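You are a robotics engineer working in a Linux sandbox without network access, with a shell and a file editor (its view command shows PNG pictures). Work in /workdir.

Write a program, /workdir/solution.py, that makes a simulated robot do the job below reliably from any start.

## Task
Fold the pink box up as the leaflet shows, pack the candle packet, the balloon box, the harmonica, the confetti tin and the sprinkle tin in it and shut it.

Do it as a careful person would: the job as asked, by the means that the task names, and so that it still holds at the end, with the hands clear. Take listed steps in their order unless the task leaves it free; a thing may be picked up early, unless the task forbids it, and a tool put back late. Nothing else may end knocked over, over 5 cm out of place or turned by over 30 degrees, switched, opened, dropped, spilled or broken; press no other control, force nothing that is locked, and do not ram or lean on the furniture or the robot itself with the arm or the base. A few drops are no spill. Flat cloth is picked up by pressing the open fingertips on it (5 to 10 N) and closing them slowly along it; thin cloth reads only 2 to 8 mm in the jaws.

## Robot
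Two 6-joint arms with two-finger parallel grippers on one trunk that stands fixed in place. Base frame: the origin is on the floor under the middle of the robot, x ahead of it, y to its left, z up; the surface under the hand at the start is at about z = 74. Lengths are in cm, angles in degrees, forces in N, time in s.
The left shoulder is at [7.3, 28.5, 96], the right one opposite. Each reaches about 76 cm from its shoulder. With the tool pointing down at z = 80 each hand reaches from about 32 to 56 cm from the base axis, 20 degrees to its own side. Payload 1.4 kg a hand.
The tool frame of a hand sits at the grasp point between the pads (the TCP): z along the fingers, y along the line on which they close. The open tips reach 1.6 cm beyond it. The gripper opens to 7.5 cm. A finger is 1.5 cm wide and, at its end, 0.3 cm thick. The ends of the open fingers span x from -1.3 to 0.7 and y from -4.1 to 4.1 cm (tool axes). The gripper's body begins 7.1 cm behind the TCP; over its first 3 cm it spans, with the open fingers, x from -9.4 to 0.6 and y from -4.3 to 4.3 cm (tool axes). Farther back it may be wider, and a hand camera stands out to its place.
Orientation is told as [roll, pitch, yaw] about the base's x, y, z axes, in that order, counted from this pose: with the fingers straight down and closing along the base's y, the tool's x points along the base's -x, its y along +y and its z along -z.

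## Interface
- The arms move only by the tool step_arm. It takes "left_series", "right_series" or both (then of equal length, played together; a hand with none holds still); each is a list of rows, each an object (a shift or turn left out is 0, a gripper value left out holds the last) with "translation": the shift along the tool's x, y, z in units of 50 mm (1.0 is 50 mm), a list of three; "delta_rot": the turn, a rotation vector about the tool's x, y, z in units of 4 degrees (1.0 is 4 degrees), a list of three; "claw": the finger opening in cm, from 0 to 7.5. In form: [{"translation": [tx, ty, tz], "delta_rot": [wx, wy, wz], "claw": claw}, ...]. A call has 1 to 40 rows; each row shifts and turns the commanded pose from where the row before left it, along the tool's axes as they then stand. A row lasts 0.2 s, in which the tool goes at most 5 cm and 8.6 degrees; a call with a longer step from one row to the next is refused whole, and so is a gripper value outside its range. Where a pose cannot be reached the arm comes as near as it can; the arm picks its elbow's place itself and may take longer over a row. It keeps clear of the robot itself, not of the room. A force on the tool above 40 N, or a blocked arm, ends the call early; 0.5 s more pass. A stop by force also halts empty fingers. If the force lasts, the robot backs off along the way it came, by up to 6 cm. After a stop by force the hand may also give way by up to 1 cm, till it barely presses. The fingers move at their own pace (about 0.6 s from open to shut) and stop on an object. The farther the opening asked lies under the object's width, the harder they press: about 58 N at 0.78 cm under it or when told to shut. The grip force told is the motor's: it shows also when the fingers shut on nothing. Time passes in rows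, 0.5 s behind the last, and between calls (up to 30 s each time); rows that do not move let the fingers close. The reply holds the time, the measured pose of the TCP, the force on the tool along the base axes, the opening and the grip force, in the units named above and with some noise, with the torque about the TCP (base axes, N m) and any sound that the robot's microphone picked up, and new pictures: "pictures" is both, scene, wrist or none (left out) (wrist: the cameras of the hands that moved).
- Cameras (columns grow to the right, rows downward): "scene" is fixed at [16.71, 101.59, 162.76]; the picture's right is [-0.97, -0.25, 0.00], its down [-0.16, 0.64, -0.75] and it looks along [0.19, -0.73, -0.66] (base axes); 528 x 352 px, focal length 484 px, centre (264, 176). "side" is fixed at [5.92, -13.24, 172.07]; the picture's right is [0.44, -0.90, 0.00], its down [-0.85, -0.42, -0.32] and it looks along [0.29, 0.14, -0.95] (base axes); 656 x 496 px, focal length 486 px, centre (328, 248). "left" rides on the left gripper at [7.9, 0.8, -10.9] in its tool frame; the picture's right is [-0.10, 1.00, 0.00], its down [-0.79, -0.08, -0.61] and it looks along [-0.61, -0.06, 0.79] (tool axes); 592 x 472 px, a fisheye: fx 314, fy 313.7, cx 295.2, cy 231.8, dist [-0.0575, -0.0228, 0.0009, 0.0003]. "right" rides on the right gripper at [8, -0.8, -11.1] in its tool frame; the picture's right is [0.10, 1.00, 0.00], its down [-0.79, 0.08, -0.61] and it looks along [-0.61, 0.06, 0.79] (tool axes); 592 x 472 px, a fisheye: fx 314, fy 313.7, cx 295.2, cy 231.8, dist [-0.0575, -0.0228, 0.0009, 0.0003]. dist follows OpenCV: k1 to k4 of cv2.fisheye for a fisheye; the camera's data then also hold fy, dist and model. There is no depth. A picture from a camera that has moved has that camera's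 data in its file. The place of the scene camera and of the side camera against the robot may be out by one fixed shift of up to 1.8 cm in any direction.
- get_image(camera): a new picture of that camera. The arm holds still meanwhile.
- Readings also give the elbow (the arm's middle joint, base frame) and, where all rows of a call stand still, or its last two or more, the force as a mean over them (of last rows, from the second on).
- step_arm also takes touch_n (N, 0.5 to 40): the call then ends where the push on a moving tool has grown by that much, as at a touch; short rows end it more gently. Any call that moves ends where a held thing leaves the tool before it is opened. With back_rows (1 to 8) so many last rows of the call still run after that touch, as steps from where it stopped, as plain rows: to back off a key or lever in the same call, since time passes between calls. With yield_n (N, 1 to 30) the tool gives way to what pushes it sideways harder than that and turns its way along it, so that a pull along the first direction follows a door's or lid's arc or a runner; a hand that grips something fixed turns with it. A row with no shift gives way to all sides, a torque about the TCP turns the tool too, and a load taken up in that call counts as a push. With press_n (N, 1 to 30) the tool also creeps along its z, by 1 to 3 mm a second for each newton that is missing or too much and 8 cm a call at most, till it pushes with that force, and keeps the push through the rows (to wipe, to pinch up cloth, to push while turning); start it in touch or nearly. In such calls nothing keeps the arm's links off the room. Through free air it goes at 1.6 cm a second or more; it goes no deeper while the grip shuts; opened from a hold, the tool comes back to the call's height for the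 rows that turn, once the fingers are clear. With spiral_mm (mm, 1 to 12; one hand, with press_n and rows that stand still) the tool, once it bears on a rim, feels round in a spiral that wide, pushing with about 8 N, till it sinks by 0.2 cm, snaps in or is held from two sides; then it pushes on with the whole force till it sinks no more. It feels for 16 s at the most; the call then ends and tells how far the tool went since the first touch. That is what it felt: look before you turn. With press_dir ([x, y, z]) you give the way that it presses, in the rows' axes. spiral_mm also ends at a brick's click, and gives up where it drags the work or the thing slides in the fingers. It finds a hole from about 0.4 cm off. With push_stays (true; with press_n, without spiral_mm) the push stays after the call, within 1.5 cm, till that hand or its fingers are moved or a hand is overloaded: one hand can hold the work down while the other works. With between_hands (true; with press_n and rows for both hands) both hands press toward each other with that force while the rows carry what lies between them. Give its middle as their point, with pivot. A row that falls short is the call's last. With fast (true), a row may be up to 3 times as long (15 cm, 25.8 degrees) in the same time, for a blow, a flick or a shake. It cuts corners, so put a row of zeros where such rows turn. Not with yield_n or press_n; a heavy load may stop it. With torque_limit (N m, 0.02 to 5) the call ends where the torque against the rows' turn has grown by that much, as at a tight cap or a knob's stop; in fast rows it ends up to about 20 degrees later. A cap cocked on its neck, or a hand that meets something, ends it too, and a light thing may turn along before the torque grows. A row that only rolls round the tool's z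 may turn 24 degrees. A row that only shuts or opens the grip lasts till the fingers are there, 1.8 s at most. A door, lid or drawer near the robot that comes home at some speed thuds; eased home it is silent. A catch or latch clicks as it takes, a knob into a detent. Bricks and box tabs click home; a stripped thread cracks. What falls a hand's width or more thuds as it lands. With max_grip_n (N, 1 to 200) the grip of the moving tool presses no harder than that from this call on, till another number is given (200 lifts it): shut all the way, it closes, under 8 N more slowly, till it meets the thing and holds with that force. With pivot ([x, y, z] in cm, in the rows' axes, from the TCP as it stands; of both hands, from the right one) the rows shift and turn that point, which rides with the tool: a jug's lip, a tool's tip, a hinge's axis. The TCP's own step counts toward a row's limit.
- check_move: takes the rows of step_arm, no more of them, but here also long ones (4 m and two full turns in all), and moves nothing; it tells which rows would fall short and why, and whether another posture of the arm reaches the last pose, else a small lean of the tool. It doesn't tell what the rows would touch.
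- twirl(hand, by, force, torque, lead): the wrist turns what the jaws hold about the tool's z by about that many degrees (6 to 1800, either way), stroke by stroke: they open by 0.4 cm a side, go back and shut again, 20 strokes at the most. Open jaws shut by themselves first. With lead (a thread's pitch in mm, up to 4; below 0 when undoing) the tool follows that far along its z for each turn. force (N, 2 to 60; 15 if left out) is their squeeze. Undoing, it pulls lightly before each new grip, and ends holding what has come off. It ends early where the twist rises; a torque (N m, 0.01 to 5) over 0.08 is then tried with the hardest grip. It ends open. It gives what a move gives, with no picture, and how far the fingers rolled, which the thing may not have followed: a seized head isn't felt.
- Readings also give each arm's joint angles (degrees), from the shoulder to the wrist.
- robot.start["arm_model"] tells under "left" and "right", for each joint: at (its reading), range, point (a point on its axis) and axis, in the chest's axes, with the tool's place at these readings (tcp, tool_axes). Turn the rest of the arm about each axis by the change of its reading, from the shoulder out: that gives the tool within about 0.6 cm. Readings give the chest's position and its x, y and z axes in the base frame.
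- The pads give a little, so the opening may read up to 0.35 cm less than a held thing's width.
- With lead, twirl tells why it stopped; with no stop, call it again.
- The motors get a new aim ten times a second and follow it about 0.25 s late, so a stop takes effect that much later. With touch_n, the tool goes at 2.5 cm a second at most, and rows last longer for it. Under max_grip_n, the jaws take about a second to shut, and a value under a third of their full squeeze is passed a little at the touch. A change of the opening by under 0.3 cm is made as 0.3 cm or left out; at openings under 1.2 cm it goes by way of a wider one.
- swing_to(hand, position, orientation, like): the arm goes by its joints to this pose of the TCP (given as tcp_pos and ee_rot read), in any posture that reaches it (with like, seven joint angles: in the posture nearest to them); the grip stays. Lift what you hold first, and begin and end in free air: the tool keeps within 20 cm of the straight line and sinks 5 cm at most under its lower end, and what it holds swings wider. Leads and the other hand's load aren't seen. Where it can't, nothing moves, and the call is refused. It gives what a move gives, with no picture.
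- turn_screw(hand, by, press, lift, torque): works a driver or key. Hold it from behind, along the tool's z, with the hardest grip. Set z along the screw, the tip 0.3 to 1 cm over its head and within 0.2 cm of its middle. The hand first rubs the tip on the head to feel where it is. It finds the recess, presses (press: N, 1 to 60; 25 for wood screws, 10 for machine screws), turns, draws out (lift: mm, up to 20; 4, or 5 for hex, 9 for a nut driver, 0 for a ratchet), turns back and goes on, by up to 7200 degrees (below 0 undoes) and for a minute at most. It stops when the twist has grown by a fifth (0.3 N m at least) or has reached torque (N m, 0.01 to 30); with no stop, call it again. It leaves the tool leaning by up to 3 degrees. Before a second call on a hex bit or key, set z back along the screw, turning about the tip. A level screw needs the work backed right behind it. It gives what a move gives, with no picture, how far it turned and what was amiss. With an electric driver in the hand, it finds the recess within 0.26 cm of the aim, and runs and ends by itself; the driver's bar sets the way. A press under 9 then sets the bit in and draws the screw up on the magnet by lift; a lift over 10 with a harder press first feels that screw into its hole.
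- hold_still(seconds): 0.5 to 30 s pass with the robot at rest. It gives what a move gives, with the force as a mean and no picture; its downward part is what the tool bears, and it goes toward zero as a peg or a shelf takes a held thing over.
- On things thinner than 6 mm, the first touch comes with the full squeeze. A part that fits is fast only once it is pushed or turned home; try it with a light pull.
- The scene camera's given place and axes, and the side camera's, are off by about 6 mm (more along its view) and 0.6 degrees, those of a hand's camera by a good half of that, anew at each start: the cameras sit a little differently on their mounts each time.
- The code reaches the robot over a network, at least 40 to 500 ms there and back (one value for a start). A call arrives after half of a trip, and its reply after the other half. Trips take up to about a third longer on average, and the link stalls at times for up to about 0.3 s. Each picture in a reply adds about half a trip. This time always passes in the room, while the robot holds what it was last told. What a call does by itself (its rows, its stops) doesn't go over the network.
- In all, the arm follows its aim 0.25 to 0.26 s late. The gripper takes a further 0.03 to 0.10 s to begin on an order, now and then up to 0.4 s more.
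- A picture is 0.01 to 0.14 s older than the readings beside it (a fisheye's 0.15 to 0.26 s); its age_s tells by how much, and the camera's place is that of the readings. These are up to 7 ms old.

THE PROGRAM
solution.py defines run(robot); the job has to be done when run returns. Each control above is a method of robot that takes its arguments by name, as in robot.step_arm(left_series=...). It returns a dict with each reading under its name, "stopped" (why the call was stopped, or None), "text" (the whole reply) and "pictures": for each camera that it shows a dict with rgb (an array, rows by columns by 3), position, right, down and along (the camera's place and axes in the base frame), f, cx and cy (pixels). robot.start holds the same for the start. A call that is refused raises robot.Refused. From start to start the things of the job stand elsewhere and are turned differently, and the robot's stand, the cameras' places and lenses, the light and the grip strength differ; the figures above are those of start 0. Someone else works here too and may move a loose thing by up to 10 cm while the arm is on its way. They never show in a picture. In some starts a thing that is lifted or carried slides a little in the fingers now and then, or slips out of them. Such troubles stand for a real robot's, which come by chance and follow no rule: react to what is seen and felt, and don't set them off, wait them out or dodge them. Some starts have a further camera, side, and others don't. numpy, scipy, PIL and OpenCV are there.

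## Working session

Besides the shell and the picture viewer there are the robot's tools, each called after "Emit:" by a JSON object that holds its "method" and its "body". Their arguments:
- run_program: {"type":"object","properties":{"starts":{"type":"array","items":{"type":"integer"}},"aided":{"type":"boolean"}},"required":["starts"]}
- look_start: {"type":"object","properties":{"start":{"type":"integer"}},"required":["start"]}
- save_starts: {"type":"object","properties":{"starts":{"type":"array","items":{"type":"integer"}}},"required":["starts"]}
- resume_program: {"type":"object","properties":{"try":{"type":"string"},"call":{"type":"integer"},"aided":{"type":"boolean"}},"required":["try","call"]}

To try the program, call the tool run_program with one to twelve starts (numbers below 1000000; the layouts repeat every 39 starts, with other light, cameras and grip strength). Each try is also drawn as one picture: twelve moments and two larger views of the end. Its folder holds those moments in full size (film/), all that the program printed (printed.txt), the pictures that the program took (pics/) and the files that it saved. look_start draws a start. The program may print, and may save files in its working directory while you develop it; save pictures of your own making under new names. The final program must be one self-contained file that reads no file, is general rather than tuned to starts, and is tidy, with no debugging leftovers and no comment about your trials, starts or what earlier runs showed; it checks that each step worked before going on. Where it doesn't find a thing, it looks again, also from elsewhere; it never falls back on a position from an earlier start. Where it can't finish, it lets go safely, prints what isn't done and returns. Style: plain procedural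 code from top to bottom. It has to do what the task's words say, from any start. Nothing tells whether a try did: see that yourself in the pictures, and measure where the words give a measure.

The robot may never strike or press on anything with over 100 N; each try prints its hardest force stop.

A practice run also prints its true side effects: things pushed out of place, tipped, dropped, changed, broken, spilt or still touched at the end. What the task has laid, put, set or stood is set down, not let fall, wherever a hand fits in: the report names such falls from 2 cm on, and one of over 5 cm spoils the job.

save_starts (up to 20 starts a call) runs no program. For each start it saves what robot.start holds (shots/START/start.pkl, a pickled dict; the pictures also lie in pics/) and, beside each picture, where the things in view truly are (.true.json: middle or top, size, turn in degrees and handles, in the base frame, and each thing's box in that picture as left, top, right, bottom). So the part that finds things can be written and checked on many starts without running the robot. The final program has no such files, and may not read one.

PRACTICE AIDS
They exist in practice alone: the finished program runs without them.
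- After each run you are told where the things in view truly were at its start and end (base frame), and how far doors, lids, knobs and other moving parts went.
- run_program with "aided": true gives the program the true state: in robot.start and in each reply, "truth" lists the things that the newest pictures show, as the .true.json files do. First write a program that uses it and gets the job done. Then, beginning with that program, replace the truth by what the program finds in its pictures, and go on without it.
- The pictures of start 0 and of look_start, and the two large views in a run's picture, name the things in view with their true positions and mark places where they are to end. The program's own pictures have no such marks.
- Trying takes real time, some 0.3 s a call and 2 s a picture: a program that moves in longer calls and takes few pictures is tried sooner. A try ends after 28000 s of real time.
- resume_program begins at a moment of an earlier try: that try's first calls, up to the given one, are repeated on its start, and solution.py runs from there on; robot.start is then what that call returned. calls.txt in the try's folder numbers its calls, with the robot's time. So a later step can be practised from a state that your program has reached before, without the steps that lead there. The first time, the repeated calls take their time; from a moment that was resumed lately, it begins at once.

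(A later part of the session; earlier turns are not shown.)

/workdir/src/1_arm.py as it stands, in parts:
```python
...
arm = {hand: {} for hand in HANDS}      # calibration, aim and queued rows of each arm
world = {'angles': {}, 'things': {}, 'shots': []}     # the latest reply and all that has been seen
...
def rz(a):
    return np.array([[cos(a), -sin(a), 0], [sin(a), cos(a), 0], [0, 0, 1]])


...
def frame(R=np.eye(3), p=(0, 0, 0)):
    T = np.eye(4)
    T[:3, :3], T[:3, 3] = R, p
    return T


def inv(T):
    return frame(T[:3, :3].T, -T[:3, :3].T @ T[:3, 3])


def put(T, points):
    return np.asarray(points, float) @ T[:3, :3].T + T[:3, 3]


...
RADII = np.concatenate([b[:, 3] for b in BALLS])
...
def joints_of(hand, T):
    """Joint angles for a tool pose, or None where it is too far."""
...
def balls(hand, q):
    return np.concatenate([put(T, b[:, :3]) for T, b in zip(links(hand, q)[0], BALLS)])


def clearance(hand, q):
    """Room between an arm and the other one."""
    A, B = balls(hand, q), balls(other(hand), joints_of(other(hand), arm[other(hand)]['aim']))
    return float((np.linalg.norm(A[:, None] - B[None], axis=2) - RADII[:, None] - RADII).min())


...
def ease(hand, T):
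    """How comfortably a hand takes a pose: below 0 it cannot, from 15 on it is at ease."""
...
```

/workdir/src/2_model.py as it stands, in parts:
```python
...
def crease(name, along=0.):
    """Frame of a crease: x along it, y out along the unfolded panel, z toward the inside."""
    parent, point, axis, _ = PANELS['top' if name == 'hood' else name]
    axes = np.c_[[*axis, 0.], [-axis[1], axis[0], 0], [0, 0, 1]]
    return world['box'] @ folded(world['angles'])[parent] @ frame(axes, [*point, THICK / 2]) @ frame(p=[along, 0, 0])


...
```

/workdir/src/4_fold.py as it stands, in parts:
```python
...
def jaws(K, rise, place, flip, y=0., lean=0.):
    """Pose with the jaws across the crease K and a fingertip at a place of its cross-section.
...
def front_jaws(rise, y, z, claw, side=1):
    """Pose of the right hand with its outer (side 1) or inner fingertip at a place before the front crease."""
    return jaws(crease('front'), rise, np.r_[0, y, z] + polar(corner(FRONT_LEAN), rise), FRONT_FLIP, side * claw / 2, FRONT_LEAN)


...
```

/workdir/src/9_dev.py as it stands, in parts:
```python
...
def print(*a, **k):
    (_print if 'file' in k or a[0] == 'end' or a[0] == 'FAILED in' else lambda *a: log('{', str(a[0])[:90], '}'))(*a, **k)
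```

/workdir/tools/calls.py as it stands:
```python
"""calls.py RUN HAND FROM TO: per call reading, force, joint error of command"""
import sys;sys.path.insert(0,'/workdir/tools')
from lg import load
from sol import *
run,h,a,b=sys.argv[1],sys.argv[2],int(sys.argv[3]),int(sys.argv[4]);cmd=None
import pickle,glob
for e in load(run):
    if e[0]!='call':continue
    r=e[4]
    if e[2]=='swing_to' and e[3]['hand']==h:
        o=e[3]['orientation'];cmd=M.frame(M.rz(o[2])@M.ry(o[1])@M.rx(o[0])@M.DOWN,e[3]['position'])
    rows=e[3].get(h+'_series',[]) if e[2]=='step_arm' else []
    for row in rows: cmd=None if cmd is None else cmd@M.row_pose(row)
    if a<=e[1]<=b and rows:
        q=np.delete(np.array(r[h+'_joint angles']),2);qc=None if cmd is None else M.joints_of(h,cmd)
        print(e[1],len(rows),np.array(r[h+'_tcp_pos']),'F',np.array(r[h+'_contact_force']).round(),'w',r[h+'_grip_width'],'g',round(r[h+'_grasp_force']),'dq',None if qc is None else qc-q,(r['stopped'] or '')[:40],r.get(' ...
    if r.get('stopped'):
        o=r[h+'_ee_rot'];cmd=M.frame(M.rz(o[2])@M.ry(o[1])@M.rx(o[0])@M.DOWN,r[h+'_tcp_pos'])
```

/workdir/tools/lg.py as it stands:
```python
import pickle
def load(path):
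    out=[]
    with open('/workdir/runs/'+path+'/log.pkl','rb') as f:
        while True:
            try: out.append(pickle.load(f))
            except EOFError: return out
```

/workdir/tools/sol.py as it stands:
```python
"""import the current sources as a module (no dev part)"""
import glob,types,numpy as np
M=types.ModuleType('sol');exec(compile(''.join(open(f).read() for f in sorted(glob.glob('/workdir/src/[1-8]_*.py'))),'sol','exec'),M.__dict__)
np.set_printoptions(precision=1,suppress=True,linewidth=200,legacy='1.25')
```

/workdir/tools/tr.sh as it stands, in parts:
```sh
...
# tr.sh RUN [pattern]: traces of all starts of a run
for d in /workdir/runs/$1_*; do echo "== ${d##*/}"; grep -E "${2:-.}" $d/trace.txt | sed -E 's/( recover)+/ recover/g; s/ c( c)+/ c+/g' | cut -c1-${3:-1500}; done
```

View /workdir/tmp/a.png

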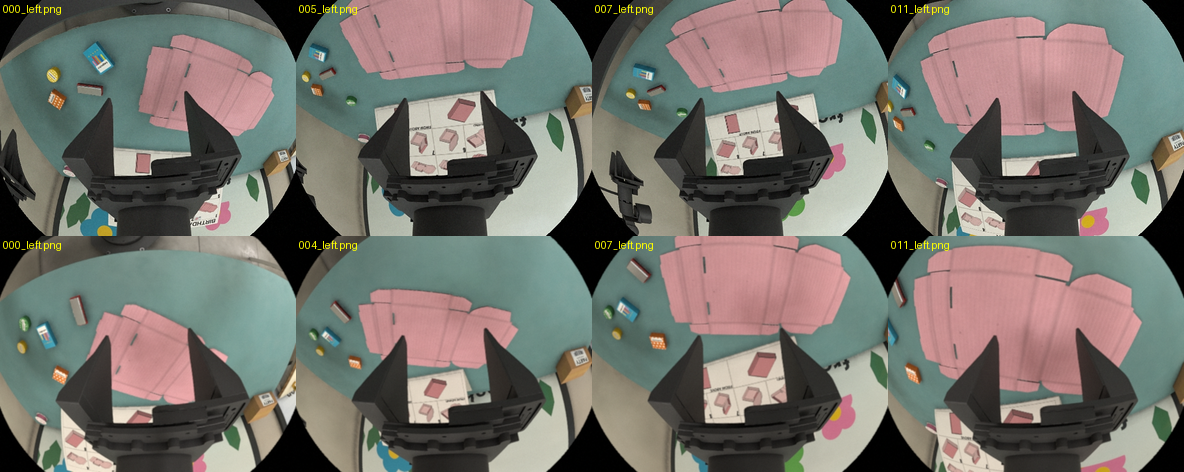

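```bash
cd /workdir; cat > tmp/q.py <<'E'
import sys,pickle;sys.path.insert(0,'tools')
from lg import load
from sol import *
for e in load('117_start30'):
    if e[0]=='call' and 52<=e[1]<=66 and e[2]=='step_arm':
        for h in M.HANDS:
            if h+'_series' in e[3]:
                q=np.delete(np.array(e[4][h+'_joint angles']),2);b=M.balls(h,q);k=(b[7:,0]-M.RADII[7:]).argmin()+7
                print(e[1],h,len(e[3][h+'_series']),e[4][h+'_tcp_pos'],q,k,b[k],[v[38:70] for k,v in e[4].items() if 'reach' in k])
E
python tmp/q.py; for s in 13 15 23 10 31; do grep CLOSE_F runs/117_start$s/trace.txt | sed -E 's/ c( c)+/ c+/g; s/ @[0-9,\/-]+//g' | cut -c1-560; done
```

```text
52 right 2 [42.75, -12.76, 79.3] [ 25.7  30.1 112.5  13.5  91.2  -1.1] 18 [ 31.9 -17.9  86.5] []
53 right 6 [42.73, -12.61, 76.87] [ 25.9  33.6 113.7   8.7  91.2  -1. ] 18 [ 31.9 -17.8  84.1] []
54 right 12 [42.52, -12.74, 83.36] [ 25.8  24.6 109.9  21.6  91.1  -0.7] 18 [ 31.7 -17.9  90.6] []
56 right 34 [19.25, 11.69, 82.9] [  60.4   50.7   71.8   71.4   44.5 -114.3] 13 [19.5  7.8 94. ] []
58 right 3 [19.22, 11.67, 82.85] [  60.5   50.9   71.6   71.7   44.5 -114.5] 13 [19.5  7.8 93.9] ["obot's body; short by 2.8 cm and"]
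60 right 10 [19.29, 11.47, 90.68] [  59.8   43.9   66.1   82.5   43.5 -115.8] 13 [ 19.6   7.1 101.5] []
62 right 14 [19.09, 11.92, 82.8] [  60.5   51.3   71.2   71.6   43.9 -114.1] 13 [19.5  8.  93.9] [" robot's body; short by 0.4 cm a"]
64 right 10 [19.19, 11.76, 90.17] [  60.2   44.8   65.5   82.1   43.7 -115.3] 13 [ 19.4   7.4 101.1] []
66 right 14 [19.11, 11.9, 82.95] [  60.5   51.    71.3   71.6   43.8 -114. ] 13 [19.5  8.  94. ] []
CLOSE_FRONT 198: carry(sideL) [200 sL=53] [203 sL=54] c+ anchor [225 fr=0 top? in?] raise_front [228 fr=0 top=45 in=2] swing(right) >93 stand_near_side [243 fr=87 top=48 in=3 sL=51 sR=53 feL=104 feR=104] stand_far_side [250 fr=87 top=48 in=4 sL=76 sR=53 feL=94 feR=104] [257 fr=87 top=48 in=4 sL=76 sR=76 feL=94 feR=94] roll_hood swing(left) >218 >218 squeeze_front <STOP 275 stopped in row 5 (right hand): the held thing left the tool; the comma> press_home [289 fr=52 top=38 in=59] { locking the front wall: the tabs have not caught } recover anchor [293 fr=
CLOSE_FRONT 204: carry(sideL) [206 sL=54] [209 sL=55] c+ anchor [231 fr=0 top? in?] raise_front [234 fr=0 top=47 in=1] swing(right) <STOP 240 stopped in row 5 (right hand): the arm was blocked (hand on something > { locking the front wall: stopped in row 5 (right hand): the arm was blocked (hand on someth } recover anchor [246 fr=6 top=48 in=1] [248 fr=6 top=48 in=1] raise_front [251 fr=6 top=48 in=1] swing(right) >97 stand_near_side [268 fr=87 top=49 in=2 sL=51 sR=51 feL=104 feR=104] stand_far_side [274 fr=87 top=49 in=2 sL=76 sR=51 feL=94 feR=104] [278
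CLOSE_FRONT 145: carry(sideL) [147 sL=54] [150 sL=56] c+ anchor [170 fr=0 top? in?] raise_front [173 fr=0 top=57 in=1] swing(right) <STOP 179 stopped in row 5 (right hand): the arm was blocked (hand on something > { locking the front wall: stopped in row 5 (right hand): the arm was blocked (hand on someth } recover anchor [185 fr=5 top=57 in=1] raise_front [188 fr=5 top=57 in=1] swing(right) >104 stand_near_side [206 fr=88 top=49 in=1 sL=52 sR=52 feL=105 feR=105] stand_far_side [210 fr=88 top=49 in=1 sL=76 sR=52 feL=95 feR=105] [217 fr=88 top=49 in=1 sL=
CLOSE_FRONT 216: carry(sideL) [218 sL=53] [221 sL=54] c+ anchor [243 fr=-0 top? in?] raise_front [246 fr=0 top=55 in=1] swing(right) <STOP 251 stopped in row 5 (right hand): the arm was blocked (hand on something > { locking the front wall: stopped in row 5 (right hand): the arm was blocked (hand on someth } recover anchor [257 fr=6 top=55 in=1] raise_front [260 fr=6 top=55 in=1] swing(right) >84 stand_near_side [279 fr=88 top=49 in=1 sL=51 sR=54 feL=106 feR=106] stand_far_side [286 fr=88 top=49 in=1 sL=76 sR=54 feL=96 feR=105] [292 fr=88 top=49 in=1 sL=
CLOSE_FRONT 201: carry(sideL) [203 sL=53] [206 sL=55] c+ anchor [228 fr=0 top? in?] raise_front [231 fr=0 top=53 in=1] swing(right) >79 stand_near_side [248 fr=89 top=48 in=1 sL=53 sR=56 feL=107 feR=107] stand_far_side [255 fr=89 top=48 in=1 sL=76 sR=56 feL=97 feR=106] [262 fr=89 top=48 in=1 sL=76 sR=81 feL=97 feR=93] roll_hood swing(left) >218 >218 squeeze_front <STOP 288 stopped in row 5 (right hand): the held thing left the tool; the comma> press_home [302 fr=90 top=75 in=104] <click, click> [306 fr=89 top=91 in=88 sL=89 sR=89 feL=90 feR=90] 
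```

```bash
cd /workdir; for s in 13 15 23 10 31; do n=$(ls runs/117_start$s | grep squeeze_front.ck | sort -n | head -1 | cut -d_ -f1); echo "== $s"; python tools/w.py 117_start$s $n $((n+12)) fr,top,in,sL,sR right | sed -E 's/ @[^ ]+//; s/the held thing.*/HELD/' | cut -c1-90; done
```

```text
== 13
272 fr=87 top=57 in=82 sL=84 sR=84  
273 fr=87 top=58 in=80 sL=84 sR=84  
274 fr=87 top=60 in=78 sL=85 sR=85 r0.1,-4.3,0.7 F2,2,0 w5.4  
275 fr=87 top=59 in=82 sL=85 sR=85 r-0.2,-5.3,0.8 F0,-1,0 w3.2 t hand): HELD
276 fr=87 top=59 in=81 sL=85 sR=85 r-0.2,-5.3,0.8 F-1,-1,0 w3.2  
277 fr=87 top=60 in=81 sL=85 sR=85  
278 fr=90 top=64 in=114 sL=87 sR=87 r-0.0,-6.4,0.8 F-1,-2,0 w1.0  
279 fr=90 top=66 in=114 sL=87 sR=87 r-0.1,-6.4,0.8 F-1,-2,1 w0.8  
280 fr=90 top=66 in=114 sL=88 sR=88 r-0.8,-6.9,-0.2 F2,0,-26 w0.8  
281 fr=90 top=66 in=114 sL=88 sR=88 r-0.8,-6.9,-0.2 F2,1,-26 w0.8  
282 fr=90 top=66 in=114 sL=88 sR=88 r-0.8,-6.9,-0.2 F2,0,-26 w0.8  
283 fr=90 top=66 in=114 sL=88 sR=88 r-0.8,-6.9,-0.2 F2,2,-25 w0.8  
284 fr=90 top=66 in=114 sL=88 sR=88 r-0.8,-6.8,-0.1 F2,-1,-25 w0.8  
== 15
292 fr=87 top=71 in=71 sL=86 sR=86  
293 fr=87 top=72 in=69 sL=86 sR=86  
294 fr=87 top=73 in=68 sL=86 sR=86 r-0.0,-4.3,0.8 F0,-1,0 w5.4  
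295 fr=87 top=76 in=70 sL=87 sR=87 r-0.3,-5.4,0.7 F0,0,1 w3.1 t hand): HELD
296 fr=87 top=76 in=70 sL=87 sR=87 r-0.3,-5.5,0.7 F1,0,2 w3.1  
297 fr=87 top=76 in=70 sL=87 sR=87  
298 fr=90 top=70 in=108 sL=88 sR=88 r-0.3,-6.4,0.9 F-1,-2,0 w1.0  
299 fr=90 top=71 in=109 sL=88 sR=88 r-0.3,-6.6,0.8 F0,0,0 w0.8  
300 fr=90 top=72 in=109 sL=88 sR=88 r-1.2,-6.7,-0.4 F2,-1,-25 w0.8  
301 fr=90 top=72 in=109 sL=88 sR=88 r-1.2,-6.7,-0.4 F1,0,-24 w0.8  
302 fr=90 top=72 in=109 sL=88 sR=88 r-1.2,-6.7,-0.4 F1,-1,-24 w0.8  
303 fr=90 top=72 in=108 sL=88 sR=88 r-1.2,-6.7,-0.4 F1,-1,-24 w0.8  
304 fr=90 top=72 in=108 sL=88 sR=88 r-1.2,-6.7,-0.4 F1,-1,-23 w0.8  
== 23
237 fr=87 top=88 in=40 sL=88 sR=88  
238 fr=87 top=88 in=39 sL=88 sR=88  
239 fr=87 top=88 in=39 sL=88 sR=88 r0.1,-4.3,0.9 F-3,-3,2 w5.4  
240 fr=87 top=60 in=84 sL=85 sR=85 r-0.0,-5.5,0.7 F0,1,0 w3.1 t hand): HELD
241 fr=87 top=60 in=84 sL=85 sR=85 r0.0,-5.4,0.8 F0,-1,1 w3.1  
242 fr=87 top=60 in=84 sL=85 sR=85  
243 fr=90 top=70 in=110 sL=88 sR=88 r0.1,-6.5,0.8 F1,2,0 w0.9 t hand): HELD
244 fr=90 top=70 in=110 sL=88 sR=88 r0.1,-6.5,1.0 F1,2,1 w0.9  
245 fr=90 top=70 in=110 sL=88 sR=88 r0.1,-6.5,1.0 F0,-1,1 w0.8  
246 fr=90 top=71 in=110 sL=88 sR=88 r-0.8,-6.7,-0.2 F2,1,-25 w0.8  
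247 fr=90 top=71 in=110 sL=88 sR=88 r-0.8,-6.7,-0.2 F1,0,-24 w0.8  
248 fr=90 top=71 in=110 sL=88 sR=88 r-0.8,-6.7,-0.2 F3,0,-25 w0.8  
249 fr=90 top=71 in=110 sL=88 sR=88 r-0.8,-6.7,-0.2 F2,1,-25 w0.8  
== 10
309 fr=88 top=98 in=37 sL=90 sR=90  
310 fr=88 top=97 in=32 sL=90 sR=90  
311 fr=88 top=97 in=32 sL=90 sR=90 r0.0,-4.4,0.6 F1,-1,1 w5.4  
312 fr=88 top=97 in=43 sL=90 sR=90 r0.0,-5.4,0.7 F0,0,0 w3.3 t hand): HELD
313 fr=88 top=93 in=52 sL=89 sR=89 r0.1,-5.6,0.8 F1,0,0 w3.1 t hand): HELD
314 fr=88 top=93 in=50 sL=89 sR=89 r0.1,-5.5,0.8 F-1,-2,1 w3.2  
315 fr=88 top=93 in=50 sL=89 sR=89  
316 fr=90 top=71 in=109 sL=88 sR=88 r0.1,-6.6,0.8 F0,0,1 w0.9 t hand): HELD
317 fr=90 top=71 in=109 sL=88 sR=88 r0.1,-6.6,0.8 F1,1,0 w0.9 t hand): HELD
318 fr=90 top=70 in=110 sL=88 sR=88 r0.0,-6.5,0.8 F-1,-1,1 w0.8  
319 fr=90 top=70 in=110 sL=88 sR=88 r0.0,-6.5,0.8 F0,-1,0 w0.8  
320 fr=90 top=70 in=110 sL=88 sR=88 r-1.0,-6.7,-0.1 F0,-2,-25 w0.8  
321 fr=90 top=73 in=107 sL=88 sR=88 r-1.0,-6.7,-0.2 F0,-1,-25 w0.9  
== 31
285 fr=88 top=92 in=35 sL=89 sR=89  
286 fr=88 top=92 in=35 sL=89 sR=89  
287 fr=88 top=92 in=34 sL=89 sR=89 r0.1,-4.3,0.7 F1,2,1 w5.5  
288 fr=87 top=82 in=61 sL=88 sR=88 r-0.2,-5.4,0.7 F0,1,0 w3.2 t hand): HELD
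289 fr=87 top=82 in=60 sL=88 sR=88 r-0.3,-5.3,0.8 F-2,-1,0 w3.2  
290 fr=87 top=82 in=60 sL=88 sR=88  
291 fr=90 top=70 in=107 sL=88 sR=88 r-0.1,-6.4,0.9 F-2,-2,0 w1.0  
292 fr=90 top=72 in=109 sL=88 sR=88 r-0.1,-6.5,0.9 F-2,-2,1 w0.8  
293 fr=90 top=72 in=108 sL=88 sR=88 r-0.9,-7.0,-0.1 F0,-1,-27 w0.8  
294 fr=90 top=72 in=108 sL=88 sR=88 r-1.0,-7.1,-0.3 F1,0,-26 w0.9  
295 fr=90 top=73 in=108 sL=88 sR=88 r-1.0,-7.1,-0.3 F0,0,-26 w0.9  
296 fr=90 top=73 in=107 sL=88 sR=88 r-1.0,-7.1,-0.3 F1,0,-25 w0.9  
297 fr=90 top=74 in=106 sL=88 sR=88 r-0.9,-7.1,-0.3 F1,0,-26 w0.9  
```

```bash
cd /workdir; python tools/w.py 117_start15 235 240 fr right | cut -c1-70;python tools/w.py 117_start15 252 258 fr right| cut -c1-70; python tools/w.py 117_start23 174 179 fr right| cut -c1-70; python tools/w.py 117_start31 232 238 fr right| cut -c1-70; python tools/calls.py 117_start15 right 238 240; cat > tmp/q.py <<'E'
import sys,pickle,glob;sys.path.insert(0,'tools')
from sol import *
a,w,n=pickle.load(open(glob.glob('runs/117_start15/292_sq*')[0],'rb'));M.arm.update(a);M.world.update(w)
M.arm['right']['aim']=M.front_jaws(90,.1,.7,.9);print(M.put(M.inv(w['box'])@M.arm['right']['aim'],[[0,0,0],[0,0,-10],[8,0,-11]]))
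for X in (-7,7):
  for flip in (1,-1):
    for rot in (90,0):
      o=[]
      for rise in (90,70,110,125):
        for lean in (0,25,-25):
          T=M.jaws(M.crease('front')@M.frame(M.rz(rot),[X,-.4,4.1]),rise,[0,0,0],flip,0,lean);e=M.ease('left',T)
          if e>3:o.append((rise,lean,round(e),round(M.clearance('left',M.joints_of('left',T)),1)))
      print(X,flip,rot,o)
E
python tmp/q.py
```

```text
235 fr=0 @42.2,14.5/1 r-0.4,-9.5,2.4 F0,1,-1 w7.5  
236 fr=0 @42.2,14.5/1 r0.0,-8.9,2.8 F1,0,0 w7.5  
237 fr=0 @42.2,14.5/1 r-0.1,-9.3,2.6 F0,-1,0 w7.5  
238 fr=2 @42.2,14.5/1 r-0.1,-7.6,2.9 F1,6,0 w7.5  
239 fr=8 @42.2,14.5/1 r-0.2,-7.4,3.1 F-1,2,2 w7.5  
240 fr=7 @42.2,14.7/1 t2 r-0.2,-8.0,3.3 F0,0,0 w7.5 t hand): the arm w
252 fr=6 @42.2,16.6/1 r-0.3,-9.3,2.5 F0,2,-2 w7.5  
253 fr=6 @42.2,16.6/1 r-0.2,-9.2,2.7 F0,1,-1 w7.5  
254 fr=10 @42.2,16.6/1 r-0.2,-7.3,3.1 F-1,4,0 w7.5  
255 fr=16 @42.2,16.6/1 r-0.3,-7.2,3.4 F0,2,4 w7.5  
256 fr=42 @42.2,16.6/1 r-0.2,-6.0,4.9 F1,7,0 w7.5  
257 fr=51 @42.2,16.6/1 r-0.2,-5.2,4.7 F-1,7,0 w7.5  
258 fr=62 @42.2,16.7/1 r-0.3,-4.6,4.7 F-1,8,-2 w7.5  
174 fr=0 @39.6,15.1/3 r-0.5,-9.3,2.4 F1,1,0 w7.5  
175 fr=0 @39.6,15.1/3 r-0.1,-9.0,2.7 F1,1,-1 w7.5  
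176 fr=0 @39.6,15.1/3 r-0.3,-9.2,2.6 F0,-1,1 w7.5  
177 fr=1 @39.6,15.1/3 r-0.2,-7.6,2.9 F1,7,0 w7.5  
178 fr=6 @39.6,15.1/3 r-0.2,-7.5,3.1 F0,3,2 w7.5  
179 fr=5 @39.7,15.3/3 r-0.4,-7.9,3.4 F0,0,0 w7.5 t hand): the arm was 
232 fr=0 @39.4,14.5/1 r-0.4,-9.4,2.4 F0,2,-1 w7.5  
233 fr=0 @39.5,14.5/1 r-0.4,-9.2,2.5 F1,2,-1 w7.5  
234 fr=1 @39.5,14.5/1 r-0.3,-7.7,2.9 F0,6,1 w7.5  
235 fr=7 @39.5,14.5/1 r-0.3,-7.6,3.2 F0,4,3 w7.5  
236 fr=19 @39.5,14.5/1 r-0.4,-6.8,4.0 F1,6,3 w7.5  
237 fr=42 @39.5,14.6/1 r-0.5,-5.7,5.1 F0,8,-2 w7.5  
238 fr=47 @39.5,14.6/1 r-0.5,-5.2,4.8 F1,9,-3 w7.5  
238 6 [41.   7.6 79.7] F [-1. -6. -0.] w 7.51 g 0 dq [ 1.5 -1.  -1.5 -3.9 -4.2  1.7]  
239 5 [41.   7.9 79.9] F [ 1. -2. -2.] w 7.51 g 0 dq [ 1.  -1.9 -1.7 -2.  -1.8  0.7]  
240 5 [40.9  7.8 80.1] F [-0.  0.  0.] w 7.51 g 0 dq [ 2.4 -2.6 -2.8 -7.6 -5.3  2.5] stopped in row 5 (right hand): the arm w 
[[ -1.   -6.3   2.5]
 [ -6.   -6.3  11.2]
 [-13.4  -6.3   8.1]]
-7 1 90 [(70, -25, 4, 1.8)]
-7 1 0 []
-7 -1 90 [(70, -25, 6, 1.9)]
-7 -1 0 []
7 1 90 []
7 1 0 []
7 -1 90 []
7 -1 0 []
```

```bash
cd /workdir && wc src/*.py && ls tools dev && df -h . | tail -1
```

```text
  482  2480 17364 src/1_arm.py
   87   568  4124 src/2_model.py
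  231  1436 11683 src/3_see.py
  582  3088 22825 src/4_fold.py
  241  1627 11959 src/5_items.py
   98   280  2635 src/6_main.py
  144   765  6467 src/9_dev.py
 1865 10244 77057 total
dev:
__pycache__
a1.py
b1.py
b2.py
box.py
c1.py
c2.py
c3.py
c3_worked.py
core.py
fine.py
fold.py
kin.py
rec.py
s1.py
vis0.py

tools:
avg.py
blocked.py
build.py
calls.py
coll.py
coll2.py
coll3.py
common.py
crop.py
dry.py
dry2.py
ed.py
forces.py
geo.py
kin_check.py
lag.py
lg.py
maps.py
mont.py
reach_front.py
slots.py
sol.py
stiff.py
summ.py
t1.py
t2.py
t3.py
t4.py
t5.py
t6.py
t7.py
things_test.py
tips.py
tr.sh
w.py
/dev/vda        252G  3.7G   78G   5% /
```

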